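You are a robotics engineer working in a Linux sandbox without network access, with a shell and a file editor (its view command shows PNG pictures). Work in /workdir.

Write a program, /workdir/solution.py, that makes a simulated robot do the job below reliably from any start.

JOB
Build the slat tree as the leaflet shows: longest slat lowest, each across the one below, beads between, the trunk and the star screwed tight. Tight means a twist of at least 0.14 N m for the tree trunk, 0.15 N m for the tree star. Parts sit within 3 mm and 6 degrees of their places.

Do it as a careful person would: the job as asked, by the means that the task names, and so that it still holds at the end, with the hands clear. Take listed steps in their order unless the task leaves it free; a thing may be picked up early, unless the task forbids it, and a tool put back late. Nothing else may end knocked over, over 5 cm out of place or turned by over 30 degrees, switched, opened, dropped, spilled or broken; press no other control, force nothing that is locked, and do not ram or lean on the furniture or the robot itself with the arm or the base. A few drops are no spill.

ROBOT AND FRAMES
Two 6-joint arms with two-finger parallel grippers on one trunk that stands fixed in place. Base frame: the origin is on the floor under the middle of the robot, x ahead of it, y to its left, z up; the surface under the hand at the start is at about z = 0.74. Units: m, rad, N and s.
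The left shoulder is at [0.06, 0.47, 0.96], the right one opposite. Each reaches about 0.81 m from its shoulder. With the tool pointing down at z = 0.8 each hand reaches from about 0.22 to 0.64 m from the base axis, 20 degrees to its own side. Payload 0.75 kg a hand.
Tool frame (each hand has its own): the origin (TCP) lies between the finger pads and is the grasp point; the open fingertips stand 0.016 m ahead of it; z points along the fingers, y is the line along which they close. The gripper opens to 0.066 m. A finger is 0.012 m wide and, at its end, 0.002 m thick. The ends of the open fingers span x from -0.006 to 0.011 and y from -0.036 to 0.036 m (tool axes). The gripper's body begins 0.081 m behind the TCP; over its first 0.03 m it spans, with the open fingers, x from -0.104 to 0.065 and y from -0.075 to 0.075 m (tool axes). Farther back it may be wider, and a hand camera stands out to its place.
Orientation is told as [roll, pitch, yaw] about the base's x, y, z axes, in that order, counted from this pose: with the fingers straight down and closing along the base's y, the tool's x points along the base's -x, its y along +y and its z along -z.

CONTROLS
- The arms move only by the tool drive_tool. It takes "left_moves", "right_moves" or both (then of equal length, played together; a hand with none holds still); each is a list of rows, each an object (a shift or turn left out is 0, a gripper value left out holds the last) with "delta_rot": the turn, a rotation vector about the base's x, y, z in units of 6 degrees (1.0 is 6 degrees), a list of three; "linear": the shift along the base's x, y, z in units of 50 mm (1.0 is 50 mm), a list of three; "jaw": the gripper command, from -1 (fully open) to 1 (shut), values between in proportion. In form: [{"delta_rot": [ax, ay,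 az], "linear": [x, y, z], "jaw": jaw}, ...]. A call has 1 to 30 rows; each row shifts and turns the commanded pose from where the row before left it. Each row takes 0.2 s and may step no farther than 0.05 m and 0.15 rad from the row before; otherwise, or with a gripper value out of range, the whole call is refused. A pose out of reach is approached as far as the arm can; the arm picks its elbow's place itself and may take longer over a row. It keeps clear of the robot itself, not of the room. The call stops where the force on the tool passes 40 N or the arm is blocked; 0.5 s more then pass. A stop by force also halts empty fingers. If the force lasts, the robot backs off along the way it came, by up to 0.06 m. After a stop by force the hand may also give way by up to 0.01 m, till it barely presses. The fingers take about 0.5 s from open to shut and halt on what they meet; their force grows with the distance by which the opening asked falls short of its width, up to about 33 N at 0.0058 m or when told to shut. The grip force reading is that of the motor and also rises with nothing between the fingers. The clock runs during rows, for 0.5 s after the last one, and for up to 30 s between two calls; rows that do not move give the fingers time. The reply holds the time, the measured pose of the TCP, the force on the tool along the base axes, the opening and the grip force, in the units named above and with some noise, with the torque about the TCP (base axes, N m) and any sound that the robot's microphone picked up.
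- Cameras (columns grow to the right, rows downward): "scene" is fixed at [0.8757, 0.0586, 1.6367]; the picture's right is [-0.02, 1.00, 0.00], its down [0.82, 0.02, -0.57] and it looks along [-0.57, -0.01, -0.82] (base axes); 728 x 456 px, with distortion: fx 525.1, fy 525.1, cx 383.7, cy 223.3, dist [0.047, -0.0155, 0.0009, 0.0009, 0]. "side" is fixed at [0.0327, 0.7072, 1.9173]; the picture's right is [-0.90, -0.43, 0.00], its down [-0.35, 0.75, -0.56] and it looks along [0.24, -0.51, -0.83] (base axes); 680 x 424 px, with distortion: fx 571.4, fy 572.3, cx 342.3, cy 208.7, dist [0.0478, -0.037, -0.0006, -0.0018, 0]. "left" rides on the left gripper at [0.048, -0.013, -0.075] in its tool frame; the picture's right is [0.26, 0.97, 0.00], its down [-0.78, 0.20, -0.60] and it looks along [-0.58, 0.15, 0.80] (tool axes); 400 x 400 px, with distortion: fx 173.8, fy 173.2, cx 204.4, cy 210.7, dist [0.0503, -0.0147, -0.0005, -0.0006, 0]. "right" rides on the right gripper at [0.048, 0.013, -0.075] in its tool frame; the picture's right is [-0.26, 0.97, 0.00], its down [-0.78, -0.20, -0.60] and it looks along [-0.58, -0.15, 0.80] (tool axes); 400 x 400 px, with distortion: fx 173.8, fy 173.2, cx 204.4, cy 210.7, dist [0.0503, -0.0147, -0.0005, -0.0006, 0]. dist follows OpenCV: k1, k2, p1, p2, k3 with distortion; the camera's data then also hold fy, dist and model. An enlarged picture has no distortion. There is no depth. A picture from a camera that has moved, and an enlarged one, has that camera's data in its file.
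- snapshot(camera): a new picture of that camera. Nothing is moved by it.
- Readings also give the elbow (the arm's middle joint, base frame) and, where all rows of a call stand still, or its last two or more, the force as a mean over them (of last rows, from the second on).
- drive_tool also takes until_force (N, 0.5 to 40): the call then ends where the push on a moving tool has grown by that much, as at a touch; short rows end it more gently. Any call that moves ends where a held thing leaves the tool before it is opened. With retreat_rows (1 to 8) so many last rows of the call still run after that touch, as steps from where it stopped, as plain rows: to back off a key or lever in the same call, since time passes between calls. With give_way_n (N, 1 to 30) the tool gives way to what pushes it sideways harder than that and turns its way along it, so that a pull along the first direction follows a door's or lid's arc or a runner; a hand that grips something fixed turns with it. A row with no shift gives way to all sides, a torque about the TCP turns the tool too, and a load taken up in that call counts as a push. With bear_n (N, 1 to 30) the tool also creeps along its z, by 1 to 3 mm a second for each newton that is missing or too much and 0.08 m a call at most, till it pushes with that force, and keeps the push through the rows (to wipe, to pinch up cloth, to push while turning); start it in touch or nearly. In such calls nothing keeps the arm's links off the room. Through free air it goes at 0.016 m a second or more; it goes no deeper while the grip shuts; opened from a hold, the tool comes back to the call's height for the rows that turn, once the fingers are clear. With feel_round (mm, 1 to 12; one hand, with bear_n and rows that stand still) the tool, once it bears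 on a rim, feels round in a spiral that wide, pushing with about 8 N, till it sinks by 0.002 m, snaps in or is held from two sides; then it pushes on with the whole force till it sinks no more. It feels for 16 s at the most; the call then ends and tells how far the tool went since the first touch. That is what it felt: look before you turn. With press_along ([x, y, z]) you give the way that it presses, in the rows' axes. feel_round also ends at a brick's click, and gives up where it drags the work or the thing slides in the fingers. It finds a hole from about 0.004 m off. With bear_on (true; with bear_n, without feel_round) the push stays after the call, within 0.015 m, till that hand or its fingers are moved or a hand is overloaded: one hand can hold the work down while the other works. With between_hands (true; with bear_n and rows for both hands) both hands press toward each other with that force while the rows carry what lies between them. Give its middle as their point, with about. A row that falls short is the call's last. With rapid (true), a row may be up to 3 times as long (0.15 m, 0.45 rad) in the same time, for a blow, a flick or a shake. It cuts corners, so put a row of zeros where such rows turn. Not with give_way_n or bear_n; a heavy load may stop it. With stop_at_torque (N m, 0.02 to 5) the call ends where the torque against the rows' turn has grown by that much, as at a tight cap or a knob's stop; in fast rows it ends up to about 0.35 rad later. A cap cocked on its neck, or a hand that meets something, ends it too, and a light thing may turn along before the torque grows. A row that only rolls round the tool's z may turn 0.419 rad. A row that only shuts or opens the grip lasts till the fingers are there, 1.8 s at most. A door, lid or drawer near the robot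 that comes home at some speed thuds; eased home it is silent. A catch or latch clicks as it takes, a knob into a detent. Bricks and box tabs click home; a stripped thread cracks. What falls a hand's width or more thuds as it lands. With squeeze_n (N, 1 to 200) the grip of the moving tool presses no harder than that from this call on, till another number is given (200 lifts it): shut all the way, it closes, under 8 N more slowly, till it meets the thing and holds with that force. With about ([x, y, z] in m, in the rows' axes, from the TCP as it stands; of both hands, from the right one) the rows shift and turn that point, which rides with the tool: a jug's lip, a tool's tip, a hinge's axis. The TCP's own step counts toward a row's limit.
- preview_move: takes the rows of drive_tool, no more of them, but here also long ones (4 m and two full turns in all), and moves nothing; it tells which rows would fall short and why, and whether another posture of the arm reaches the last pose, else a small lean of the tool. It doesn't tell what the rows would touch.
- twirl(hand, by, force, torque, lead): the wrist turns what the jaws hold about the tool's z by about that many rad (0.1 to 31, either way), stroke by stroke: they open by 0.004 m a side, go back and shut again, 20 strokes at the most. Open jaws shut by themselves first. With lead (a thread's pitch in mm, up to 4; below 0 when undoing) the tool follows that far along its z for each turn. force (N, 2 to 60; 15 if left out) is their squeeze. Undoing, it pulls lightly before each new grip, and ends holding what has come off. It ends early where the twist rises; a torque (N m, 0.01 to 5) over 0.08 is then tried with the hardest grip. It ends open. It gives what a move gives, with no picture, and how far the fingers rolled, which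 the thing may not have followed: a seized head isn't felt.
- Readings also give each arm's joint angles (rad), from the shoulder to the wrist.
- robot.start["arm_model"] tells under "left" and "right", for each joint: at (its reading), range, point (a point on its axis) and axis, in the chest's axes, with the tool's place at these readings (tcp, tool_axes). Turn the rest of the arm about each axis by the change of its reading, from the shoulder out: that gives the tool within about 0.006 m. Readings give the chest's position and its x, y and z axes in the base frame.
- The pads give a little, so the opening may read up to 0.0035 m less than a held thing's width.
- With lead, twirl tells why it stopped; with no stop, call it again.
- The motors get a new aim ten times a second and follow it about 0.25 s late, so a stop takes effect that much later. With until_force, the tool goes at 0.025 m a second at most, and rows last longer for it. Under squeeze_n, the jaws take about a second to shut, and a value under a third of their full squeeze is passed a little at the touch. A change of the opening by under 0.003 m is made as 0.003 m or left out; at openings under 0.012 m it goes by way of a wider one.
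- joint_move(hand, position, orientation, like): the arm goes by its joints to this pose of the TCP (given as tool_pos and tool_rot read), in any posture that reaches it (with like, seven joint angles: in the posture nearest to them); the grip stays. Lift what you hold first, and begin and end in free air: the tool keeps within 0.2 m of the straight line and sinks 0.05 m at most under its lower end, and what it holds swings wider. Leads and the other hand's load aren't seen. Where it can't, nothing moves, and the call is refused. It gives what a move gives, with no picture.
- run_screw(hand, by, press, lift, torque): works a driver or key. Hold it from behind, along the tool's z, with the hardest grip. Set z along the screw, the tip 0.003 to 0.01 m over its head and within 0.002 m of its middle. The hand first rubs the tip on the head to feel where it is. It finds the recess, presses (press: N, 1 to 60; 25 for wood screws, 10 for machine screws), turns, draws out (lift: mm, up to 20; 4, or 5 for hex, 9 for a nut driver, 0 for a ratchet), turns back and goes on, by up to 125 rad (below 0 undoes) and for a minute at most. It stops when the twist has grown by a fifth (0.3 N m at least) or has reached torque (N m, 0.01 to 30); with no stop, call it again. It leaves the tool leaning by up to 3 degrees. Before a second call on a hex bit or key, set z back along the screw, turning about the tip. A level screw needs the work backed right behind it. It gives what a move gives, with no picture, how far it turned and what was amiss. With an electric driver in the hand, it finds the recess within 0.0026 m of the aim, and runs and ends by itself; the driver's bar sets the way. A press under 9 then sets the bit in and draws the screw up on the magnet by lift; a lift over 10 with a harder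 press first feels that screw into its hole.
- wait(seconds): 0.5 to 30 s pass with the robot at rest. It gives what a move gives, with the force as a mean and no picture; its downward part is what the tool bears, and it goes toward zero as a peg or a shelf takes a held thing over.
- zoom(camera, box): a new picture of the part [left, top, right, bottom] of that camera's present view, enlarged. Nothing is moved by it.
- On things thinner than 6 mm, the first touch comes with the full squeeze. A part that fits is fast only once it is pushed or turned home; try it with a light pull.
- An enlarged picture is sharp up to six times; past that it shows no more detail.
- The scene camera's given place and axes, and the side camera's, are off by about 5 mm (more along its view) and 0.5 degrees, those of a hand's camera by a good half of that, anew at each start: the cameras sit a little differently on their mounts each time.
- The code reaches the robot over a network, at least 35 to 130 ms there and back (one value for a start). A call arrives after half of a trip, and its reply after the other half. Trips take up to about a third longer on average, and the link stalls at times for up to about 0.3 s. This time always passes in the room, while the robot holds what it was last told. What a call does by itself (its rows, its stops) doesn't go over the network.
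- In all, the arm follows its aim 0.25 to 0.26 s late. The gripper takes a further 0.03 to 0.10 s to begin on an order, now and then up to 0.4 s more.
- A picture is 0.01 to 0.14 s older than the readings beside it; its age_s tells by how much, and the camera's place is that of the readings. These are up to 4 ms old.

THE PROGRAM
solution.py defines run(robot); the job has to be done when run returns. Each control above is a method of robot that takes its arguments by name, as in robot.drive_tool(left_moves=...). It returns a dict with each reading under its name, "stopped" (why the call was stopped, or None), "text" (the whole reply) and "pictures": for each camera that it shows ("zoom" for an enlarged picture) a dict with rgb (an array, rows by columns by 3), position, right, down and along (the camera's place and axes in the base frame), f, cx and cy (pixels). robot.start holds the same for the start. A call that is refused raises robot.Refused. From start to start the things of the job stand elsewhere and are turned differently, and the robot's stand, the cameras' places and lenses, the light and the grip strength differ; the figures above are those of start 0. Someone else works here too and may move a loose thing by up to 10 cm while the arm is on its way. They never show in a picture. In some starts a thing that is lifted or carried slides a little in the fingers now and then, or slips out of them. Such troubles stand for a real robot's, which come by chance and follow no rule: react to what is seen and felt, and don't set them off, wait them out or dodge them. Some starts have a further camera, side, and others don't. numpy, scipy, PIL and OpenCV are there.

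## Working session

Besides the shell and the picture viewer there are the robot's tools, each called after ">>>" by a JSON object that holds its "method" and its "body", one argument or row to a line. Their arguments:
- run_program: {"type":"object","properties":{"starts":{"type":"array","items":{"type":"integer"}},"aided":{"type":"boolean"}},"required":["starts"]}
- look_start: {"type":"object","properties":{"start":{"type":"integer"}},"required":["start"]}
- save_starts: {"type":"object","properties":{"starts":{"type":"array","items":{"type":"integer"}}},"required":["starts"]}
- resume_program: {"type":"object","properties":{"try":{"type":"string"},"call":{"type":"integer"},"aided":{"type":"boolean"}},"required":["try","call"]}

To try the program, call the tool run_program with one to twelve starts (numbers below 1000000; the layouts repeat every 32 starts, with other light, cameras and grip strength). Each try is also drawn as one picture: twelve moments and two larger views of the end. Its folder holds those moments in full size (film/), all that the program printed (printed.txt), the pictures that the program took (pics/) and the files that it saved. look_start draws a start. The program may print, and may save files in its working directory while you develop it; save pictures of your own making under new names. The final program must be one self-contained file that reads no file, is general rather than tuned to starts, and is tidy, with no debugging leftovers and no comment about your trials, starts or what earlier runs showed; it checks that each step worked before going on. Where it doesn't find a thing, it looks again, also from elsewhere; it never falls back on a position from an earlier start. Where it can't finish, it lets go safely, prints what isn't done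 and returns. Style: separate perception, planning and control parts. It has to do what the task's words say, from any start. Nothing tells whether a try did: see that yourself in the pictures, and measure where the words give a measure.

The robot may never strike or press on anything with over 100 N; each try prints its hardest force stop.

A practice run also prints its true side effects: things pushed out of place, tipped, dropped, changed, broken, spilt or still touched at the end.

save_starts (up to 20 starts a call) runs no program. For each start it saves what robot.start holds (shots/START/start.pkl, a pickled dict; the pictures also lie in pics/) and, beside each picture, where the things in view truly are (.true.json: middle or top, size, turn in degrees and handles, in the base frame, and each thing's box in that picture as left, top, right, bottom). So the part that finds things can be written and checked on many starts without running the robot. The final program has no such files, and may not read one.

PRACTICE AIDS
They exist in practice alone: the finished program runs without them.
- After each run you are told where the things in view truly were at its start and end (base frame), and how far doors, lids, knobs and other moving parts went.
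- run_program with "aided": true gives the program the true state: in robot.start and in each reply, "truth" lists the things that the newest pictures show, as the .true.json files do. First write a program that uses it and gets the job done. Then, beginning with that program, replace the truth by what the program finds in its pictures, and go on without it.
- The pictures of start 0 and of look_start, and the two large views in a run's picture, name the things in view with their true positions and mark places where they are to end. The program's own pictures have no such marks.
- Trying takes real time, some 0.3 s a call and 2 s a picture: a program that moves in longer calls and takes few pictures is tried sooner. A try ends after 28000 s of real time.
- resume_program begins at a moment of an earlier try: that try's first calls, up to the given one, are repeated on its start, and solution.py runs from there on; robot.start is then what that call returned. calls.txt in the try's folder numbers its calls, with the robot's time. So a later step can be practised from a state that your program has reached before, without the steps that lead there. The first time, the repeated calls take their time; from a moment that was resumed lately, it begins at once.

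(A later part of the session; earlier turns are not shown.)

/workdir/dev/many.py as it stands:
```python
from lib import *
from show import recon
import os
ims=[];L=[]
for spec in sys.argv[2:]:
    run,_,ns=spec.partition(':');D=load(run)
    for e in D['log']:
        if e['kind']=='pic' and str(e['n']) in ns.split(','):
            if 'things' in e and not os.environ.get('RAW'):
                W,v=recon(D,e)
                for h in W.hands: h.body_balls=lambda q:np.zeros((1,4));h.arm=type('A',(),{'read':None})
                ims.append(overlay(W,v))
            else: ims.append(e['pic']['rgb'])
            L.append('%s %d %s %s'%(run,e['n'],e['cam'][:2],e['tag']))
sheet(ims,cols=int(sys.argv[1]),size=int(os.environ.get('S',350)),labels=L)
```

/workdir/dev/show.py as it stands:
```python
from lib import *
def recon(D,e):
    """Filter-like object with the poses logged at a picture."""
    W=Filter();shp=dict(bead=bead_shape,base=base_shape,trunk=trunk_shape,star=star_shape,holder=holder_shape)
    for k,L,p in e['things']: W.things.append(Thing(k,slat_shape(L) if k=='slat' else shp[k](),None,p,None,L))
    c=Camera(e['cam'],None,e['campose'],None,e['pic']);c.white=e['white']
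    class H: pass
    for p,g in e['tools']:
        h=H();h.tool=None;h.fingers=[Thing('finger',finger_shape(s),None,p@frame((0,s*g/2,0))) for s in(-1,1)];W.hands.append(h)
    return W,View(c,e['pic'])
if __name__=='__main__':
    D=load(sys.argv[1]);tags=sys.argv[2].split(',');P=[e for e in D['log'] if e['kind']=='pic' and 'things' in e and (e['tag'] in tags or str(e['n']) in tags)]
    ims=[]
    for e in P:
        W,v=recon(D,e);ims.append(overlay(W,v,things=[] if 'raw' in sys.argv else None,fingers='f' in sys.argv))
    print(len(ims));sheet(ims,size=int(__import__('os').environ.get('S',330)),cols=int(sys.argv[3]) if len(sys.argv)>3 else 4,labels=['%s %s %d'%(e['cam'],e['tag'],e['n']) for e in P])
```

```bash
cd /workdir; cat src/30_estimate* src/32_filter*
```

```text
# ======================================================================================
# Perception, 1: frames whose poses are estimated, and pictures
# ======================================================================================


class Node:
    """A rigid frame. Its error is a twist in its own axes, held in the filter's columns."""

    def __init__(self, columns, local, parent=None):
        self.columns, self.local, self.parent = columns, local, parent

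    def pose(self):
        return self.local if self.parent is None else self.parent.pose() @ self.local

    def place(self):
        return self.pose()[:3, 3].copy()

    def twists(self, size):
        """How the frame moves with each of the filter's errors."""
        result = np.zeros((6, size)) if self.parent is None else self.parent.twists(size)
        if self.columns is not None:
            result[:, self.columns] = adjoint(self.pose())
        return result

    def pivot(self):
        """The frame, in its own axes, in which it is apt to shift and turn."""
        return np.eye(4)

    def value(self):
        return self.local

    def assign(self, value, error):
        self.local = value @ frame(error[:3], turn(error[3:]))


class ArmNode(Node):
    """The tool's true pose: the joints as read, plus their offsets and their sag under gravity."""

    SPREAD = np.r_[np.array([1.5, 2, 2.5, 3, 3, 4]) * DEG, np.array([1, 1, 0.5]) * DEG, [1 * MM] * 3]

    def __init__(self, columns, chain):
        super().__init__(columns, np.zeros(len(self.SPREAD)))
        self.chain, self.read, self.cache = chain, None, (None, None)

    @staticmethod
    def influence(q):
        result = np.hstack([np.eye(6), np.zeros((6, 3))])
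        forearm = np.cos(q[1] + q[2])
        tool = forearm * np.cos(q[4]) - np.sin(q[1] + q[2]) * np.sin(q[4]) * np.cos(q[3])
        result[1, 6] = 0.7 * np.cos(q[1]) + 0.5 * forearm + 0.1 * tool - 0.8
        result[2, 7] = forearm + 0.2 * tool - 0.9
        result[4, 8] = tool
        return result

    def true_pose(self, q):
        return shifted(self.chain.pose(q + self.influence(q) @ self.local[:9]), self.local[9:])

    def joints_for(self, pose):
        """The readings at which the tool truly has this pose."""
        q = self.chain.joints(shifted(pose, -self.local[9:]))
        return q - self.influence(q - self.local[:6]) @ self.local[:9]

    def pose(self):
        key = self.read.tobytes() + self.local.tobytes()
        if key != self.cache[0]:
            self.cache = key, self.true_pose(self.read)
        return self.cache[1]

    def twists(self, size):
        result, influence = np.zeros((6, size)), self.influence(self.read)
        joints = self.chain.twists(self.read + influence @ self.local[:9])
        result[:, self.columns] = np.hstack([joints @ influence, np.eye(6)[:, :3]])
        return result

    def assign(self, value, error):
        self.local = value + error


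class Thing(Node):
    def __init__(self, kind, shape, columns, local, parent=None, length=0.0):
        super().__init__(columns, local, parent)
        self.kind, self.shape, self.length = kind, shape, length
        self.solids = [piece for piece in shape if isinstance(piece, Solid)]
        self.credit, self.witnesses = 1, set()      # how often, and by which cameras, it was confirmed
        self.absences = 0                           # the views on end that showed nothing in its place

    def mounted(self):
        return isinstance(self.parent, Thing)

    def held(self):
        return self.parent is not None and not self.mounted()

    def root(self):
        return self.parent.root() if self.mounted() else self

    def lying(self):
        return slant(self.pose()) > 45 * DEG

    def pivot(self):
        if self.held():
            return inverse(self.local) @ frame((0, 0, PAD))
        return frame(axes=self.local[:3, :3].T)

    def balls(self):
        return carry_balls(self.pose(), balls_of(self.kind, self.length))

    def above(self, height):
        """The point on its axis at a height over its underside."""
        return carry(self.pose(), (0, 0, height))


def sample(image, pixels):
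    """Bilinear samples of an image at an array of (column, row)."""
    flat = np.ascontiguousarray(pixels, np.float32).reshape(-1, 2)
    rows = -(-max(len(flat), 1) // 1000)
    padded = np.zeros((rows * 1000, 2), np.float32)
    padded[:len(flat)] = flat
    values = cv2.remap(image, padded.reshape(rows, 1000, 2), None, cv2.INTER_LINEAR, borderMode=cv2.BORDER_REPLICATE)
    return values.reshape((-1,) + image.shape[2:])[:len(flat)].reshape(pixels.shape[:-1] + image.shape[2:])


def given_pose(picture):
    left, _, right = np.linalg.svd(np.array([picture['right'], picture['down'], picture['along']], float).T)
    return frame(picture['position'], left @ right)


def white_of(rgb):
    """A camera's colour cast, from the bright and nearly grey pixels."""
    pixels = rgb[::2, ::2].reshape(-1, 3).astype(float)
    grey = pixels[(pixels.max(1) > 110) & (pixels.max(1) < 250) & (pixels.min(1) > 0.75 * pixels.max(1))]
    if len(grey) < 300:
        return np.array([1.05, 1.0, 0.92])
    white = np.median(grey, axis=0)
    return white / white[1]


class Lens:
    def __init__(self, picture):
        self.focal = np.array([picture['f'], picture.get('fy') or picture['f']], float)
        self.centre = np.array([picture['cx'], picture['cy']], float)
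        self.distortion = picture.get('dist')
        self.size = np.array(picture['rgb'].shape[1::-1])

    def pixels(self, points):
        """Pixels of points that are given in the camera's axes."""
        depth = np.maximum(points[..., 2], 1e-3)
        x, y = points[..., 0] / depth, points[..., 1] / depth
        if self.distortion is not None:
            k1, k2, p1, p2, k3 = self.distortion
            r2 = np.minimum(x * x + y * y, 3.0)
            gain = 1 + k1 * r2 + k2 * r2 ** 2 + k3 * r2 ** 3
            x, y = x * gain + 2 * p1 * x * y + p2 * (r2 + 2 * x * x), y * gain + p1 * (r2 + 2 * y * y) + 2 * p2 * x * y
        return np.clip(np.stack([x, y], -1) * self.focal + self.centre, -2e4, 2e4)

    def rays(self, pixels):
        pixels = np.asarray(pixels, float)
        rays = np.concatenate([(pixels - self.centre) / self.focal, np.ones(pixels.shape[:-1] + (1,))], -1)
        for _ in range(5):
            rays[..., :2] += (pixels - self.pixels(rays)) / self.focal
        return rays

    def shows(self, pixels, border=0):
        return ((pixels >= border) & (pixels <= self.size - 1 - border)).all(-1)


class Camera(Node):
    def __init__(self, name, columns, local, parent, picture):
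        super().__init__(columns, local, parent)
        self.name, self.given, self.lens, self.white = name, local, Lens(picture), white_of(picture['rgb'])


class View:
    """A picture, with maps that are about 1 where it has a paint's colour and 0 where it is grey."""

    TINTS = ('green', 'red', 'yellow', 'wood')

    def __init__(self, camera, picture):
        self.camera, self.lens = camera, Lens(picture)
        self.rgb = (picture['rgb'] / camera.white).astype(np.float32)
        clipped = np.clip((picture['rgb'].min(-1, keepdims=True) - 225.0) / 25, 0, 1).astype(np.float32)
        self.rgb += clipped * (self.rgb[..., 1:2] - self.rgb)
        self.smooth = cv2.GaussianBlur(self.rgb, (0, 0), 0.7)
        red, green, blue = np.moveaxis(np.log(self.smooth + 6), -1, 0)
        a, b = red - green, green - blue
        yellow = np.minimum(np.minimum((b - a) / 0.33, b / 0.6), (a + 0.08) / 0.2)
        self.maps = {'green': np.minimum(-a / 0.28, (b + 0.08) / 0.3), 'red': (a - np.abs(b)) / 0.6, 'yellow': yellow,
                     'wood': np.minimum(np.minimum(a / 0.22, b / 0.27), np.minimum(1.5 - 5 * (b - a), 1.0 - 10 * (a - b))),
                     'stone': np.minimum(1.3 - 6 * np.hypot(a, b), (green - 3.3) / 0.8)}
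        self.maps['brown'] = np.minimum(np.minimum(a / 0.18, b / 0.08), 2 - 3.5 * (a - b))
        self.maps = {paint: np.clip(values, 0, 1) for paint, values in self.maps.items()}

    def pixels(self, points):
        return self.lens.pixels(carry(inverse(self.camera.pose()), points))

    def slopes(self, points):
        """Pixels per metre, as an array of points by 2 by 3."""
        steps = self.pixels(points[:, None] + 1e-5 * np.vstack([np.eye(3), np.zeros(3)]))
        return ((steps[:, :3] - steps[:, 3:]) / 1e-5).transpose(0, 2, 1)

    def on_level(self, pixels, z):
        """Where the rays through pixels meet a height; far away for those that never do."""
        pose = self.camera.pose()
        rays = self.lens.rays(pixels) @ pose[:3, :3].T
        return pose[:3, 3] + rays * ((z - pose[2, 3]) / np.minimum(rays[..., 2], -1e-3))[..., None]

    def paint(self, name, pixels):
        return sample(self.maps[name], pixels)

    def find_edges(self, paint, pixels, normals, reach):
        """For outline points: how far along its normal the picture has each edge, and whether it has one."""
        steps = np.arange(-np.ceil(reach.max()) - 3, np.ceil(reach.max()) + 3.1, 0.5)
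        lines = pixels[:, None] + normals[:, None] * steps[None, :, None]
        rows, inner = np.arange(len(pixels)), np.arange(6, len(steps) - 7)
        nearness = np.where(np.abs(steps[inner]) <= reach[:, None], np.exp(-(steps[inner] / reach[:, None]) ** 2), 0)
        if paint in self.TINTS:
            painted = self.paint(paint, lines)
            painted = painted > np.clip(0.55 * painted.max(1, keepdims=True), 0.22, 0.5)      # glare pales a paint
            score = nearness * (painted[:, inner] & ~painted[:, inner + 1] & ~painted[:, inner + 4])
            best = inner[score.argmax(1)]
            colours = sample(self.rgb, lines[rows[:, None], best[:, None] + np.arange(-6, 7)])
            # Only the hue that the ground lacks is measured, so shadows beside the edge have no say.
            ground = colours[:, 10:].mean(1) + 1
            hue = colours[:, :4].mean(1) + 1
            hue -= ground * ((hue * ground).sum(1) / (ground ** 2).sum(1))[:, None]
            tint = np.einsum('nsc,nc->ns', colours, hue / (np.linalg.norm(hue, axis=1)[:, None] + 1e-6))
            peak = tint[:, :7].argmax(1)
            inside, outside = tint[rows, peak], tint[:, 10:].mean(1)
            cover = np.clip((tint - outside[:, None]) / np.maximum(inside - outside, 1)[:, None], 0, 1)
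            cover[np.arange(13) < peak[:, None]] = 1
            offset = steps[best - 6] + 0.5 * (cover.sum(1) - 0.5)
            found = (score.max(1) > 0) & (inside - outside > 4)
        else:
            colours = sample(self.smooth, lines)
            change = colours[:, 2:] - colours[:, :-2]
            level = colours[:, 1:-1].mean(-1) + 25
            strength = (change.mean(-1) if paint == 'hole' else np.linalg.norm(change, axis=-1) / 1.7) / level
            here, before, after = strength[:, inner - 1], strength[:, inner - 2], strength[:, inner]
            good = (here >= before) & (here > after) & (here > (0.012 if paint == 'stone' else 0.03))
            if paint in self.maps:
                good &= self.paint(paint, lines[:, inner - 4]) > 0.5
            score = nearness * good * np.sqrt(np.maximum(here, 0))
            k = score.argmax(1)
            here, before, after = here[rows, k], before[rows, k], after[rows, k]
            offset = steps[inner[k]] + 0.25 * (after - before) / np.maximum(2 * here - before - after, 1e-9)
            found = score.max(1) > 0
        return offset, found & self.lens.shows(pixels + normals * offset[:, None], 3)


def outline(view, thing, piece):
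    """Points on a piece's outline (in the thing's axes) and their normals in the picture, away from the paint."""
    nothing = np.zeros((0, 3)), np.zeros((0, 2))
    to_camera = inverse(view.camera.pose()) @ thing.pose()
    points, seen = piece.points, carry(to_camera, piece.points)
    if seen[:, 2].max() < 0.02 or (isinstance(piece, Rim) and piece.radius * view.lens.focal[0] < 3 * seen[0, 2]):
        return nothing
    if seen[:, 2].min() < 0.015:
        front = seen[:, 2] >= 0.015
        a, b = np.meshgrid(np.flatnonzero(front), np.flatnonzero(~front))
        share = ((seen[a, 2] - 0.015) / (seen[a, 2] - seen[b, 2]))[..., None]
        points = np.vstack([points[front], (points[a] * (1 - share) + points[b] * share).reshape(-1, 3)])
        seen = carry(to_camera, points)
    flat = seen[:, :2] / seen[:, 2:] * view.lens.focal + view.lens.centre
    if (flat.max(0) < 0).any() or (flat.min(0) > view.lens.size).any():
        return nothing
    a = cv2.convexHull(flat.astype(np.float32), returnPoints=False)[:, 0]
    b = np.roll(a, -1)
    sides = flat[b] - flat[a]
    lengths = np.linalg.norm(sides, axis=1) + 1e-9
    ends = np.r_[0, np.cumsum(lengths)]
    along = np.arange(1.0, ends[-1], max(2.0, ends[-1] / 3000))
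    k = np.searchsorted(ends, along) - 1
    share = (along - ends[k]) / lengths[k]
    share = (share * seen[a[k], 2] / (share * seen[a[k], 2] + (1 - share) * seen[b[k], 2]))[:, None]
    samples = points[a[k]] * (1 - share) + points[b[k]] * share
    normals = np.c_[sides[k, 1], -sides[k, 0]] / lengths[k, None]
    normals *= np.sign(((flat[a[k]] - flat[a].mean(0)) * normals).sum(1))[:, None]
    keep = view.lens.shows(view.lens.pixels(carry(to_camera, samples)), 4)
    return samples[keep], normals[keep] * (-1 if isinstance(piece, Mouth) and piece.paint != 'hole' else 1)


def ray_spans(eye, points, pose, solid, margin):
    """Where the rays from the eye (0) through the points (1) enter and leave a slightly grown solid."""
    back = inverse(pose)
    start = carry(back, eye)
    rates = (carry(back, points) - start) @ solid.planes[:, :3].T
    room = margin - (solid.planes[:, :3] @ start + solid.planes[:, 3])
    crossing = room / np.where(np.abs(rates) < 1e-12, 1e-12, rates)
    return np.where(rates < 0, crossing, -np.inf).max(1), np.where(rates >= 0, crossing, np.inf).min(1)


def ray_gaps(eye, points, middles):
    """For each ray and each of some places: how near it passes, and where along it."""
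    rays, towards = points - eye, middles - eye
    along = np.maximum(rays @ towards.T / (rays ** 2).sum(1)[:, None], 0)
    squares = (towards ** 2).sum(1) - along ** 2 * (rays ** 2).sum(1)[:, None]
    return np.sqrt(np.maximum(squares, 0)), along


# ======================================================================================
# Perception, 2: the filter
# ======================================================================================


def spread(flat=0.0, yaw=0.0, rise=0.0, tilt=0.0):
    """Standard deviations of a twist; flat and rise in mm, yaw and tilt in degrees."""
    return np.array([flat * MM, flat * MM, rise * MM, tilt * DEG, tilt * DEG, yaw * DEG])


class Trace:
    """A visible stretch of one piece's outline in one view, and where the picture has it."""

    def __init__(self, thing, piece, points, normals, landmark):
        every = max(1, len(points) // (30 if landmark else 70))
< truncated lines 315-341 >
... or the hole.
    """

    def __init__(self, view, thing, traces):
        slides = not thing.mounted() if thing.kind == 'slat' else thing.kind == 'trunk' and thing.held()
        self.points, self.ends, self.merit, matched, landmarks = 0, 0, 0, 0, []
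        for trace in traces:
            good = trace.found & (np.abs(trace.misses(view)) < 1.2 + 1.2 * trace.noise(view) + trace.blur)
            self.merit += 2 * good.sum() - len(good)
            if trace.landmark and len(good) >= 6 and (slides or (thing.kind == 'bead' and not thing.mounted())):
                landmarks.append(good.mean() > 0.35)
            if not isinstance(trace.piece, Mouth):
                too_thin = trace.piece.girth < min(8 * MM, 4.5 / trace.scale(view))      # so its colour may not show
                self.points += good.sum() + (~good).sum() * (0.25 if too_thin else 1)
                self.ends += trace.landmark and good.mean() >= 0.5
                matched += good.sum()
        self.share = min(matched / max(self.points, 1), 0.5 if landmarks and not any(landmarks) else 1)
        self.missing = self.points >= (20 if thing.mounted() else 8) and self.share < 0.6
        self.seen = self.points >= 8 and self.share >= 0.6 and (any(landmarks) or not slides)
        self.amiss = self.missing or not all(landmarks)


def verdict(sightings):
    """1 where a view bears out a group of things on the whole, -1 where it doesn't, 0 where it can't tell."""
    return int(np.sign(sum(sighting.points * (int(sighting.seen) - int(sighting.missing)) for sighting in sightings)))


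def convincing(before, after):
    """Whether a fit with more slack is so good that a group of things must have moved. Glare can feign less."""
    share = sum(sighting.points * sighting.share for sighting in after) / max(1, sum(sighting.points for sighting in after))
    gain = sum(sighting.merit for sighting in after) - sum(sighting.merit for sighting in before)
    return verdict(after) > 0 and gain > 0 and share > (0.8 if verdict(before) > 0 else 0.7)


class Filter:
    """An iterated Kalman filter over the poses of all frames, measured by outline edges."""

    def __init__(self):
        self.nodes, self.things, self.hands = [], [], []
        self.covariance = np.zeros((0, 0))
        self.random = np.random.default_rng(0)

    def allot(self, deviations):
        size = len(self.covariance)
        self.covariance = np.pad(self.covariance, (0, len(deviations)))
        columns = np.arange(size, size + len(deviations))
        self.covariance[columns, columns] = np.square(deviations)
        return columns

    def enter(self, node):
        self.nodes.append(node)
        if isinstance(node, Thing):
            self.things.append(node)
        return node

    def forget(self, thing):
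        self.nodes.remove(thing)
        self.things.remove(thing)
        first, count = thing.columns[0], len(thing.columns)
        self.covariance = np.delete(np.delete(self.covariance, thing.columns, 0), thing.columns, 1)
        for node in self.nodes:
            if node.columns[0] > first:
                node.columns = node.columns - count

    def family(self, thing):
        """A thing and all that rides on it."""
        return [thing] + [member for child in self.things if child.parent is thing for member in self.family(child)]

    def loosen(self, node, deviations):
        twists = adjoint(node.pivot()) * deviations
        self.covariance[np.ix_(node.columns, node.columns)] += twists @ twists.T

    def state(self):
        return [node.value() for node in self.nodes], self.covariance.copy()

    def restore(self, state):
        values, self.covariance = state
        self.apply(values, np.zeros(len(self.covariance)))

    def reset(self, node, local, parent, deviations):
        """Puts a frame somewhere anew, with no memory of what was known about it."""
        node.local, node.parent = local, parent
        self.covariance[node.columns] = 0
        self.covariance[:, node.columns] = 0
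        self.loosen(node, deviations)

    def drift(self, thing, camera):
        """How a thing on the table moves with each of a camera's errors if it is to stay put in the picture."""
        pose, twists = thing.pose(), camera.twists(len(self.covariance))
        ray, moves = pose[:3, 3] - camera.place(), twists[:3] + np.cross(twists[3:].T, pose[:3, 3]).T
        moves -= np.outer(ray / ray[2], moves[2])
        return np.vstack([pose[:3, :3].T @ moves, np.outer(pose[2, :3], twists[5])])

    def sight(self, thing, camera):
        """Takes a thing's place as read off a picture, so that it shares that camera's errors."""
        change = np.eye(len(self.covariance))
        change[thing.columns] = self.drift(thing, camera)
        self.covariance = change @ self.covariance @ change.T

    def shake(self, camera, deviations):
        """Adds doubt about a camera's pose, and about the places of all things with it."""
        moves = np.eye(len(self.covariance))
        for thing in self.things:
            moves[thing.columns] = self.drift(thing, camera)
        moves = moves[:, camera.columns] * deviations
        self.covariance += moves @ moves.T

    def doubt(self, node, other, point):
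        """The level direction in which the place of one frame against another is least certain."""
        size = len(self.covariance)
        twists = node.twists(size) - other.twists(size)
        moves = (twists[:3] + np.cross(twists[3:].T, point).T)[:2]
        return np.r_[np.linalg.eigh(moves @ self.covariance @ moves.T)[1][:, 1], 0]

    def apply(self, values, error):
        for node, value in zip(self.nodes, values):
            node.assign(value, error[node.columns])

    def hidden(self, view, points, paints, owners):
        """Which points lie behind something, or before their own colour. Owners are (thing, piece) and rows."""
        eye, result = view.camera.place(), np.zeros(len(points), bool)
        for thing in self.things + [finger for hand in self.hands for finger in hand.fingers]:
            pose, margin = thing.pose(), (1.5 if thing.kind == 'finger' else 0.7) * MM
            gaps = ray_gaps(eye, points, carry(pose, [solid.middle for solid in thing.solids]))[0]
            for solid, gap in zip(thing.solids, gaps.T):
                near = (gap < solid.radius + 2 * margin) & ~result
                for owner, piece, rows in owners:
                    if owner is thing and (piece is solid or not isinstance(piece, Solid)):
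                        near[rows] = False
                rows = np.flatnonzero(near)
                if len(rows):
                    enters, leaves = ray_spans(eye, points[rows], pose, solid, margin)
                    behind = (paints[rows] == solid.paint) & (solid.paint != 'stone')
                    result[rows[(enters < leaves) & (leaves > 0) & ((enters < 1) | behind)]] = True
        enters, leaves = ray_spans(eye, points, np.eye(4), DECK, 2 * MM)
        return result | ((enters < leaves) & (leaves > 0) & (enters < 1)) | self.behind_arms(view.camera, points)

    def behind_arms(self, camera, points):
        result = np.zeros(len(points), bool)
        for hand in self.hands:
            if camera.parent is not hand.tool:
                balls = hand.body_balls(hand.arm.read)
                gaps, along = ray_gaps(camera.place(), points, balls[:, :3])
                result |= ((gaps < balls[:, 3]) & (along < 1)).any(1)
        return result

    def traces(self, view, things):
        """The stretches of the things' outlines that a view should show."""
        traces = []
        for thing in things:
            eye = carry(inverse(thing.pose()), view.camera.place())
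            for piece in thing.shape:
                points, normals = outline(view, thing, piece) if piece.paint else ([], [])
                if len(points):
                    stretches = piece.stretches(points, eye, norm(eye - piece.middle) / view.lens.focal[0])
                    traces += [Trace(thing, piece, points[mask], normals[mask], landmark) for mask, landmark in stretches if mask.any()]
        if not traces:
            return []
        ends = np.cumsum([len(trace.points) for trace in traces])
        owners = [(trace.thing, trace.piece, slice(end - len(trace.points), end)) for trace, end in zip(traces, ends)]
        points = np.concatenate([carry(trace.thing.pose(), trace.points) for trace in traces])
        paints = np.concatenate([np.full(len(trace.points), trace.piece.paint) for trace in traces])
        keep = ~self.hidden(view, points, paints, owners)
        for trace, (_, _, rows) in zip(traces, owners):
            trace.points, trace.normals = trace.points[keep[rows]], trace.normals[keep[rows]]
        traces = [trace for trace in traces if len(trace.points) >= 3]
        for trace in traces:
            eye = carry(inverse(trace.thing.pose()), view.camera.place())
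            trace.blur = trace.scale(view) * trace.piece.blur(trace.points, eye) if isinstance(trace.piece, Plank) else 0.0
        return traces

    def search(self, view, things):
        """The error, among many likely ones, that lays the outlines best on the picture's colours."""
        size = len(self.covariance)
        traces = [trace for trace in self.traces(view, things) if trace.piece.paint in View.TINTS]
        if not traces:
            return np.zeros(size)
        camera_twists, probes = view.camera.twists(size), []
        for trace in traces:
            every = max(1, len(trace.points) // 14)
            points = carry(trace.thing.pose(), trace.points[::every])
            slopes = view.slopes(points)
            moves = np.concatenate([slopes, np.cross(points[:, None], slopes)], -1)
            pixels = view.pixels(points)
            probes.append((trace, pixels, trace.normals[::every], moves, trace.thing.twists(size) - camera_twists))
        values, vectors = np.linalg.eigh(self.covariance)
        root = vectors * np.sqrt(np.maximum(values, 0))
        modes = np.concatenate([(moves @ (twists @ root)).reshape(-1, size) for *_, moves, twists in probes])
        variances, directions = np.linalg.eigh(2 * modes.T @ modes / len(modes))      # in pixels squared
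        count = min(int((variances > 1).sum()), 8)
        if variances[-1] < 4:
            return np.zeros(size)
        basis, best, width = root @ directions[:, -count:], np.zeros(count), 1.3
        for _ in range(4):
            blur = float(np.clip(0.2 * width * np.sqrt(variances[-1]), 1.0, 12.0))
            maps = {paint: cv2.GaussianBlur(view.maps[paint], (0, 0), blur) for paint in {t.piece.paint for t in traces}}
            tries = best + width * self.random.standard_normal((900, count))
            tries[0], tries[1] = best, 0
            score = -0.1 * (tries ** 2).sum(1)
            for trace, pixels, normals, moves, twists in probes:
                moved = pixels + np.einsum('nij,sj->sni', moves @ (twists @ basis), tries)
                image = maps[trace.piece.paint]
                contrast = sample(image, moved - blur * normals) - sample(image, moved + 1.5 * blur * normals)
                score += contrast.sum(1)
            best, width = tries[score.argmax()], 0.45 * width
        return basis @ best

    def fit(self, view, things, start):
        """Moves the estimate to the picture's edges. Gives the new covariance and the sightings."""
        size, values = len(self.covariance), [node.value() for node in self.nodes]
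        error, covariance = start, self.covariance
        for step in range(6):
            self.apply(values, error)
            traces, camera_twists = self.traces(view, things), view.camera.twists(size)
            for trace in traces:
                pixels, rows, twists = trace.linearise(view, camera_twists)
                deviation = np.sqrt(np.maximum(((rows @ (twists @ covariance @ twists.T)) * rows).sum(1), 0))
                trace.reach = np.clip(2.5 * deviation + max(2.0, 5 - step) + trace.blur, 0, 10 + view.lens.focal[0] / 40)
                offset, trace.found = view.find_edges(trace.piece.paint, pixels, trace.normals, trace.reach)
                trace.targets = pixels + trace.normals * offset[:, None]
            for _ in range(2):
                information, pull = self.normal_equations(view, traces, max(0.0, 1 - step / 4))
                covariance = np.linalg.solve(np.eye(size) + self.covariance @ information, self.covariance)
                error = covariance @ (information @ error - pull)
                self.apply(values, error)
        sightings = {thing: Sighting(view, thing, [trace for trace in traces if trace.thing is thing]) for thing in things}
        return (covariance + covariance.T) / 2, sightings

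    def normal_equations(self, view, traces, caution):
        size = len(self.covariance)
        information, pull, camera_twists = np.zeros((size, size)), np.zeros(size), view.camera.twists(size)
        for trace in traces:
            if trace.found.sum() < 3:
                continue
            pixels, rows, twists = trace.linearise(view, camera_twists)
            misses = ((pixels - trace.targets) * trace.normals).sum(1)
            noise = trace.noise(view)
            vagueness = np.hypot(noise, trace.blur) + caution * 0.25 * trace.reach
            weights = trace.found / (1 + (misses / (1.5 * vagueness + caution * 0.125 * trace.reach)) ** 2) ** 2 / vagueness ** 2
            weights *= min(0.5, 20 / len(weights))
            # An outline may also look evenly too thick or too thin; that is estimated and dropped.
            total, leverage = weights.sum() + 1 / noise ** 2, weights @ rows
            information += twists.T @ (rows.T @ (rows * weights[:, None]) - np.outer(leverage, leverage) / total) @ twists
            pull += twists.T @ (rows.T @ (weights * misses) - leverage * (weights @ misses) / total)
        return information, pull

    def trial(self, view, thing):
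        """How well a thing could be fitted to a view, and its pose then. Changes nothing."""
        state = self.state()
        sighting, local = self.fit(view, [thing], np.zeros(len(self.covariance)))[1][thing], thing.local
        self.restore(state)
        return sighting, local

    def update(self, view, things):
        """Takes in a view. Things that it doesn't show where they should be have no say."""
        state, sightings, things = self.state(), {}, list(things)
        while things:
            covariance, found = self.fit(view, things, self.search(view, things))
            sightings.update(found)
            doubtful = [thing for thing in things if found[thing].points and found[thing].share < 0.6]
            if not doubtful:
                self.covariance = covariance
                break
            self.restore(state)
            worst = min(found[thing].share for thing in doubtful)
            things = [thing for thing in things if thing not in doubtful or found[thing].share > max(0.4, worst)]
        return sightings
```

```bash
cd /workdir; S=400 python dev/many.py 3 33.144:156,157,189,190 33.142:73,74
```

```text
(no output)
```

View /workdir/dev/a.png

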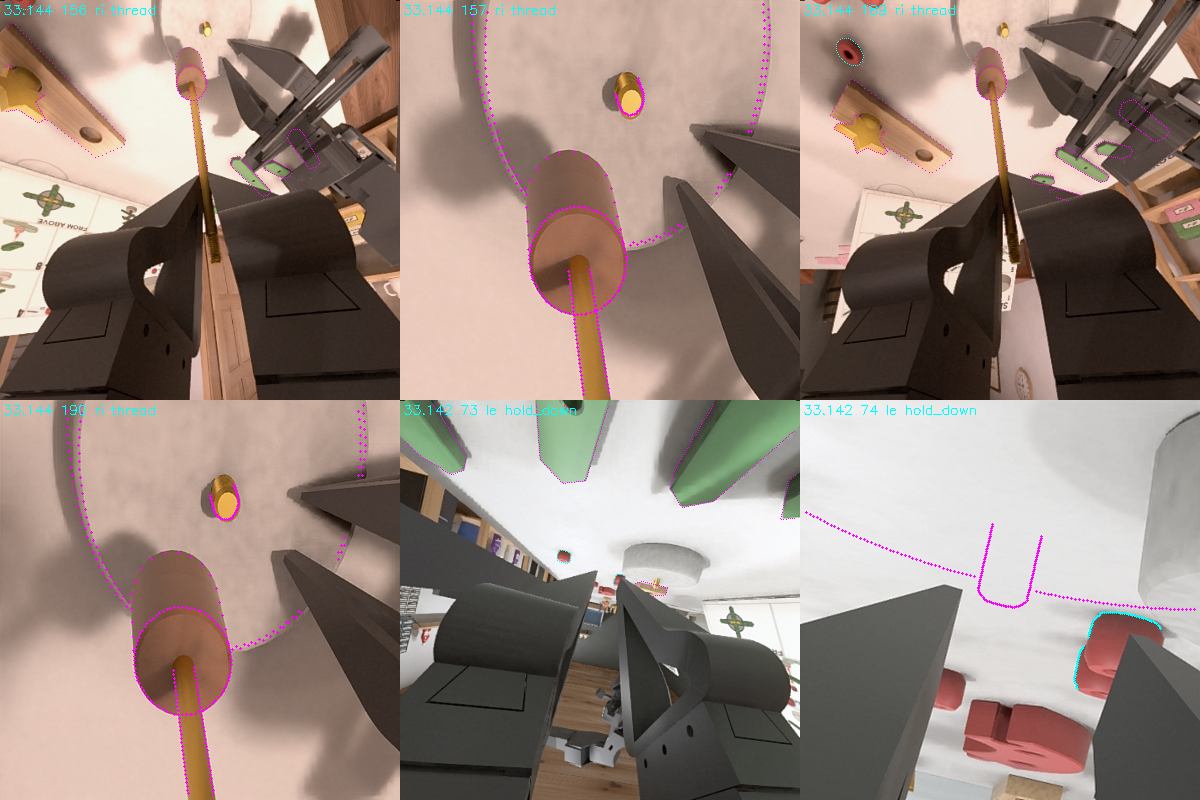

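```bash
cd /workdir; cat src/36_scene*
```

```text
# ======================================================================================
# Perception, 3: finding the kit's parts
# ======================================================================================

SHAPES = {'bead': bead_shape, 'base': base_shape, 'trunk': trunk_shape, 'star': star_shape, 'holder': holder_shape}
ZONE = np.array([[0.13, -0.42], [0.80, 0.42]])      # the part of the room that is searched
MOUNTING = spread(5, 0.5, 8, 0.5)                   # of a fixed camera
ON_TABLE = spread(3, 5, 0.1, 0.05)
IN_POCKET = spread(1.5, 15, 0.3, 0.7)
ON_PIN = spread(0.3, 10, 1.5, 0.7)
ASTRAY = spread(3, 12, 1, 1)
SLID = np.r_[np.array([3, 0.3, 3]) * MM, np.array([0.5, 8.0, 0.5]) * DEG]       # between the pads, in tool axes
WRENCHED = np.r_[np.array([9, 1, 9]) * MM, np.array([4, 24, 3]) * DEG]
# A part that lies on its side, its underside facing along x.
ON_SIDE = {'bead': frame((BEAD_HEIGHT / 2, 0, BEAD_RADIUS), turn_y(-90 * DEG)),
           'trunk': frame((93 * MM, 0, 15 * MM), turn_y(-94 * DEG)),
           'star': frame((33 * MM, 0, 11 * MM), turn_y(-95 * DEG) @ turn_z(90 * DEG))}


class Blob:
    """A patch of one colour, laid on a level: its middle, length, width and direction."""

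    def __init__(self, view, contour, z):
        pixels = contour[:, 0].astype(float)
        middle, sides, angle = cv2.minAreaRect(view.on_level(pixels, z)[:, :2].astype(np.float32) / MM)
        self.middle = np.array(middle) * MM
        ray = np.r_[self.middle, z] - view.camera.place()
        self.pixel = norm(ray) / view.lens.focal[0]
        self.length, self.width = max(sides) * MM + self.pixel, min(sides) * MM + self.pixel
        self.yaw = angle * DEG + (np.pi / 2 if sides[1] > sides[0] else 0)
        self.smear = ray[:2] / max(-ray[2], 0.01)     # how far a unit of height is thrown along the level
        self.whole = view.lens.shows(pixels, 2).all()

    def smear_along(self, yaw):
        return abs(self.smear @ [np.cos(yaw), np.sin(yaw)])


def blobs(view, mask, z):
    contours = cv2.findContours(mask.astype(np.uint8), cv2.RETR_EXTERNAL, cv2.CHAIN_APPROX_SIMPLE)[0]
    found = [Blob(view, contour, z) for contour in contours if len(contour) >= 3]
    return [blob for blob in found if blob.whole and norm(blob.smear) < 2
            and (blob.middle > ZONE[0]).all() and (blob.middle < ZONE[1]).all()]


def resting(place, yaw=0.0, rise=0.0):
    return frame((place[0], place[1], TABLE_Z + rise), turn_z(yaw))


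def slat_guesses(view, free):
    for blob in blobs(view, (view.maps['green'] > 0.45) & free, TABLE_Z + SLAT_HEIGHT / 2):
        length = blob.length - 0.7 * SLAT_HEIGHT * blob.smear_along(blob.yaw)
        width = blob.width - SLAT_HEIGHT * blob.smear_along(blob.yaw + np.pi / 2)
        if abs(width - SLAT_WIDTH) < 9 * MM:
            yield [(resting(blob.middle, blob.yaw), ON_TABLE, size) for size in SLAT_LENGTHS
                   if abs(size - 4 * MM - length) < 8 * MM + 0.06 * size]


def bead_guesses(view, free):
    for blob in blobs(view, (view.maps['red'] > 0.5) & free, TABLE_Z + BEAD_HEIGHT / 2):
        if 12 * MM < blob.width < 27 * MM and 16 * MM < blob.length < (27 + 18 * norm(blob.smear)) * MM:
            yield [(resting(blob.middle), ON_TABLE, 0)] + [
                (resting(blob.middle - 3 * MM * blob.smear, yaw) @ ON_SIDE['bead'], spread(3, 15, 0.1), 0) for yaw in np.arange(6) * 30 * DEG]


def base_guesses(view, free):
    """The stone has no colour of its own, so each brass speck is tried as its stud."""
    red, green, blue = np.moveaxis(np.log(view.smooth + 6), -1, 0)
    brass = np.where(red > green - 0.02, np.minimum(green - blue, 3 * (2 * green - red - blue) + 0.2), 0)
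    for blob in blobs(view, (brass > 0.2) & free, TABLE_Z + (BASE_HEIGHT + STUD_TOP) / 2):
        if 3 * MM < blob.width < 13 * MM and blob.length < (14 + 15 * norm(blob.smear)) * MM:
            around = np.r_[blob.middle, TABLE_Z + BASE_HEIGHT] + rings([(35 * MM, 0)], 16)
            if view.paint('stone', view.pixels(around)).mean() > 0.5:
                yield [(resting(blob.middle), ON_TABLE, 0)]


def holder_guesses(view, free):
    """The trunk and the star cut the board's picture, so it is sought as a rectangle, not as a patch."""
    step = 4 * MM
    grid = np.stack(np.meshgrid(*[np.arange(*ends, step) for ends in ZONE.T], indexing='ij'), -1)
    pixels = view.pixels(np.dstack([grid, np.full(grid.shape[:2], TABLE_Z + 10 * MM)]))
    wood = view.paint('wood', pixels) * view.lens.shows(pixels) * sample(free.astype(np.float32), pixels)
    offsets, yaws = np.stack(np.meshgrid(*[np.arange(-26, 27) * step] * 2, indexing='ij'), -1), np.arange(0, np.pi, 6 * DEG)
    scores = []
    for yaw in yaws:
        outside = (np.abs(offsets @ turn_z(yaw)[:2, :2]) - [75 * MM, 30 * MM]).max(-1)
        core, ring = outside < 0, (outside > 8 * MM) & (outside < 22 * MM)
        scores.append(cv2.filter2D(wood, -1, (core / core.sum() - 2 * ring / ring.sum()).astype(np.float32)))
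    k, i, j = np.unravel_index(np.argmax(scores), np.shape(scores))
    if scores[k][i, j] > 0.25:
        yield [(resting(grid[i, j], yaws[k]), spread(5, 5, 0.1, 0.05), 0)]


def best_by_colour(view, pieces, pose, reach, span):
    """Shifts a pose within a reach and turns it within a span, till its solids lie best on their colours."""
    steps = np.arange(-reach, reach + 1 * MM, 4 * MM)
    places = pose[:3, 3] + np.stack(np.meshgrid(steps, steps, [0]), -1).reshape(-1, 3)
    yaws = np.arange(0, span, 5 * DEG)
    scores = np.zeros((len(yaws), len(places)))
    blur = 2.5 * MM * view.lens.focal[0] / norm(pose[:3, 3] - view.camera.place())
    for solid, solid_pose in pieces:
        corners = solid.coarse[np.linspace(0, len(solid.coarse) - 1, 8).astype(int)]
        points = carry(solid_pose, solid.middle + 0.7 * (corners - solid.middle)) - pose[:3, 3]
        paint = cv2.GaussianBlur(view.maps[solid.paint], (0, 0), blur)
        for k, yaw in enumerate(yaws):
            scores[k] += sample(paint, view.pixels(places[:, None] + points @ turn_z(yaw).T)).sum(1)
    k, i = np.unravel_index(scores.argmax(), scores.shape)
    return frame(places[i], turn_z(yaws[k]) @ pose[:3, :3])


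def stray_guesses(view, free, kind):
    """The star or the trunk out of its pocket, standing or lying where there is yellow."""
    solids = [piece for piece in SHAPES[kind]() if isinstance(piece, Solid)]
    for attitude, height in ((np.eye(4), solids[-1].middle[2]), (ON_SIDE[kind], 7 * MM)):
        for blob in blobs(view, (view.maps['yellow'] > 0.4) & free, TABLE_Z + height):
            if (18 * MM < blob.width < 65 * MM and 35 * MM < blob.length < 0.12) if kind == 'star' else blob.length > 8 * blob.width > 0.02:
                middle = resting(blob.middle)
                best = best_by_colour(view, [(solid, middle @ attitude) for solid in solids], middle, 36 * MM, 2 * np.pi)
                yield [(best @ attitude, ASTRAY, 0)]


class Scene:
    """What is known of the room, and the means to learn more from the cameras."""

    def __init__(self, robot, world):
        self.robot, self.world, self.footprints, self.clutter = robot, world, {}, np.zeros((0, 4))
        self.cameras = {hand.name: hand.camera for hand in world.hands}
        self.fixed = [name for name in robot.start['pictures'] if name not in self.cameras]
        for name in self.fixed:
            picture = robot.start['pictures'][name]
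            deviations = spread(0.5, 0.1, 8, 0.05) if name == 'scene' else 1.5 * MOUNTING
            self.cameras[name] = world.enter(Camera(name, world.allot(deviations), given_pose(picture), None, picture))

    def release(self):
        """From afar a camera's errors can't be told from the parts' looks, so the scene camera is first taken as given."""
        self.world.shake(self.cameras['scene'], MOUNTING)
        for camera in (self.cameras[name] for name in self.fixed if name != 'scene'):
            self.world.loosen(camera, 1.5 * MOUNTING)
        for thing in self.world.things:
            self.world.loosen(thing, spread(0.5, 0.3))

    def marks(self):
        """Points of the table on which parts have lain; with too few, also a patch under the hands."""
        marks = list(self.footprints.values())
        return np.vstack(marks if len(marks) > 3 else marks + [[(0.35, -0.2), (0.35, 0.2), (0.42, 0)]])

    def all(self, kind):
        return [thing for thing in self.world.things if thing.kind == kind]

    def loose(self, kind, length=0.0):
        """The things of a kind that lie about, the best confirmed first."""
        return sorted((thing for thing in self.all(kind) if thing.length == length and thing.parent is None),
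                      key=lambda thing: -thing.credit)

    def snapshot(self, name):
        return View(self.cameras[name], self.robot.snapshot(camera=name)['pictures'][name])

    def close_up(self, name, point, radius):
        """An enlarged view of a ball, or None where that camera doesn't face it."""
        camera = self.cameras[name]
        seen = carry(inverse(camera.pose()), point)
        middle = camera.lens.pixels(seen)
        if seen[2] < 0.03 or not camera.lens.shows(middle, 8):
            return None
        half = max(radius * camera.lens.focal[0] * norm(seen) / seen[2] ** 2, camera.lens.size.max() / 16)
        box = np.clip([middle - half, middle + half], 0, camera.lens.size).ravel()
        return View(camera, self.robot.zoom(camera=name, box=box.tolist())['pictures']['zoom'])

    def study(self, view):
        """Fits what is known to a view and tells how well each thing showed. If most are amiss, it may be the camera."""
        def count(sightings):
            known = [sighting for thing, sighting in sightings.items() if thing.parent is None and len(thing.witnesses) > 1]
            return sum(sighting.seen for sighting in known), sum(sighting.missing for sighting in known)

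        for thing in self.world.things:
            self.world.loosen(thing, spread(0.05, 0.03))
        before = self.world.state()
        sightings = self.world.update(view, self.world.things)
        seen, missing = count(sightings)
        if missing > max(seen, 2):
            after, carrier = self.world.state(), view.camera.parent
            self.world.restore(before)
            columns = carrier.parent.columns if carrier else view.camera.columns
            self.world.covariance[columns, columns] += (ArmNode.SPREAD / 2 if carrier else MOUNTING) ** 2
            again = self.world.update(view, self.world.things)
            if count(again)[0] > max(seen + 1, 2 * count(again)[1]):
                return again
            self.world.restore(after)
        return sightings

    def refit(self, views, sightings, thing, slack):
        """Gives slack to a thing that is amiss in a view, and keeps the outcome if the views together gain by it."""
        family, state = self.world.family(thing), self.world.state()
        before = {view: [sightings[view][member] for member in family] for view in views}
        amiss = [view for view in views if sightings[view][thing].amiss or verdict(before[view]) < 0]
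        if amiss:
            self.world.loosen(thing, slack)
            after = {view: self.world.update(view, family) for view in amiss + [view for view in views if view not in amiss]}
            gain = sum(after[view][member].merit - sightings[view][member].merit for view in views for member in family)
            if gain > 11 and any(convincing(before[view], after[view].values()) for view in amiss):
                for view in views:
                    sightings[view].update(after[view])
            else:
                self.world.restore(state)

    def measure(self, views, *wanted):
        """Studies views of one moment. Gives a verdict on each thing with what rides on it; one that bears it out will do.

        A camera's own hand's load, and wanted things with all that they are joined to, get slack if they are amiss.
        """
        views, roots = [view for view in views if view], [thing.root() for thing in wanted]
        sightings = {view: self.study(view) for view in views}
        for thing, sighting in (item for view in views for item in sightings[view].items()):
            thing.absences = 0 if sighting.seen else thing.absences + (sighting.points >= 15 and sighting.share < 0.25)
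        for thing in self.world.things:
            if thing.root() in roots or (thing.held() and any(thing.parent is view.camera.parent for view in views)):
                for slack in [SLID / 3, SLID, WRENCHED] if thing.held() else [ON_PIN] if thing.mounted() else [spread(5, 5)]:
                    self.refit(views, sightings, thing, slack)
        verdicts = {thing: [0] + [verdict(sightings[view][member] for member in self.world.family(thing)) for view in views]
                    for thing in self.world.things}
        return {thing: max(values) or min(values) for thing, values in verdicts.items()}

    def close_ups(self, names, point, radius):
        """Enlarged views from the cameras whose way to a point isn't barred by an arm."""
        around = point + rings([(radius / 3, -radius / 3), (radius / 3, radius / 3)], 4)
        return [self.close_up(name, point, radius) for name in names if self.world.behind_arms(self.cameras[name], around).mean() <= 0.5]

    def watch(self, names, point, radius, *wanted):
        return self.measure(self.close_ups(names, point, radius), *wanted)

    def relocate(self, view, thing, reach):
        """Seeks a thing, with all that rides on it, at any heading within some reach. Tells whether it is there."""
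        family, state = self.world.family(thing), self.world.state()
        pieces = [(solid, member.pose()) for member in family for solid in member.solids if solid.paint != 'stone']
        self.world.reset(thing, best_by_colour(view, pieces, thing.local, reach, np.pi), None, ON_TABLE)
        found = verdict(self.world.update(view, family).values()) > 0
        if not found:
            self.world.restore(state)
        return found

    def trace_slats(self, views, base):
        """Measures the tree. A slat that doesn't show where it was may have been spun, and is tried at all headings."""
        def merit(local):
            slat.local = local
            return max(25, sum(self.world.trial(view, slat)[0].merit for view in views if view))

        verdicts = self.measure(views, base)
        spun = [part for part in self.world.family(base) if part.kind == 'slat' and verdicts[part] < 0]
        for slat in spun + spun[:-1]:
            self.world.loosen(slat, spread(0, 5))
            slat.local = max([slat.local @ frame(axes=turn_z(yaw)) for yaw in np.arange(12) * 15 * DEG], key=merit)
        return self.measure(views, base) if spun else verdicts

    def take_stock(self, view):
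        """Drops loose things that a view doesn't bear out, and adds those that it shows anew."""
        sightings = self.study(view)
        for thing, sighting in sightings.items():
            if sighting.seen:
                thing.credit = min(thing.credit + 1, 3)
                thing.witnesses.add(view.camera)
                if len(thing.witnesses) > 1 and thing.parent is None:
                    self.footprints[thing] = thing.balls()[:, :2]
            elif sighting.missing:
                gone = sighting.share < 0.25 and view.camera in thing.witnesses
                thing.credit -= 2 if gone or len(thing.witnesses) < 2 else 0.5
            if thing.credit <= 0 and thing.parent is None and len(self.world.family(thing)) == 1:
                self.world.forget(thing)
        free = self.unexplained(view, [thing for thing, sighting in sightings.items() if not sighting.missing])
        for kind, guesses in (('holder', holder_guesses), ('base', base_guesses), ('slat', slat_guesses), ('bead', bead_guesses)):
            if kind in ('slat', 'bead') or not any(thing.credit > 1 for thing in self.all(kind)):
                for options in guesses(view, free):
                    self.adopt(view, kind, options, least=0.55 if kind == 'holder' else 0.7)
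        for holder in self.loose('holder')[:1]:
            for kind, seat in (('star', STAR_SEAT), ('trunk', TRUNK_SEAT)):
                pockets = [(holder.pose() @ frame((side * POCKET_OFFSET, 0, seat)), IN_POCKET, 0) for side in (-1, 1)]
                if not self.all(kind) and not self.adopt(view, kind, pockets, least=0.55) and holder.credit > 2:
                    any(self.adopt(view, kind, options) for options in stray_guesses(view, free, kind))

    def note_clutter(self, view):
        """Keeps, as balls on the table, whatever has a colour and is no part of the kit."""
        grid = np.stack(np.meshgrid(*[np.arange(*ends, 8 * MM) for ends in ZONE.T], [TABLE_Z + 8 * MM]), -1).reshape(-1, 3)
        pixels = view.pixels(grid)
        colours = sample(view.smooth, pixels)
        strange = sample(self.unexplained(view, self.world.things).astype(np.float32), pixels) > 0.9
        strange &= view.lens.shows(pixels) & (np.ptp(colours, axis=1) > 0.3 * colours.max(1) + 8)
        self.clutter = np.c_[grid[strange], np.full(strange.sum(), 8 * MM)]

    @staticmethod
    def unexplained(view, things):
        mask = np.ones(view.rgb.shape[:2], np.uint8)
        for thing in things:
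            for solid in thing.solids:
                seen = carry(inverse(view.camera.pose()) @ thing.pose(), solid.coarse)
                if seen[:, 2].min() > 0.02:
                    cv2.fillConvexPoly(mask, cv2.convexHull(view.lens.pixels(seen).round().astype(np.int32)), 0)
        return cv2.erode(mask, np.ones((5, 5), np.uint8)) > 0

    def add(self, view, kind, parent, pose, deviations, length):
        shape = slat_shape(length) if kind == 'slat' else SHAPES[kind]()
        thing = self.world.enter(Thing(kind, shape, self.world.allot(np.zeros(6)), pose, parent, length))
        if parent is None:
            self.world.sight(thing, view.camera)
        self.world.loosen(thing, deviations)
        return thing

    def adopt(self, view, kind, options, parent=None, least=0.7):
        """Tries guesses at one thing, each a pose, its spread and a length. Keeps and gives the best, if any fits."""
        best = None
        for pose, deviations, length in options:
            thing = self.add(view, kind, parent, pose, deviations, length)
            sighting, thing.local = self.world.trial(view, thing)
            share = sighting.share - 0.08 * thing.lying()
            if sighting.points >= 12 and share > least and (kind != 'slat' or thing.mounted() or sighting.ends == 2):
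                best, least = (thing.local, deviations, length), share
            self.world.forget(thing)
            if least > 0.92:
                break
        if best is None:
            return None
        thing = self.add(view, kind, parent, *best)
        thing.witnesses.add(view.camera)
        self.world.update(view, [thing])
        return thing
```

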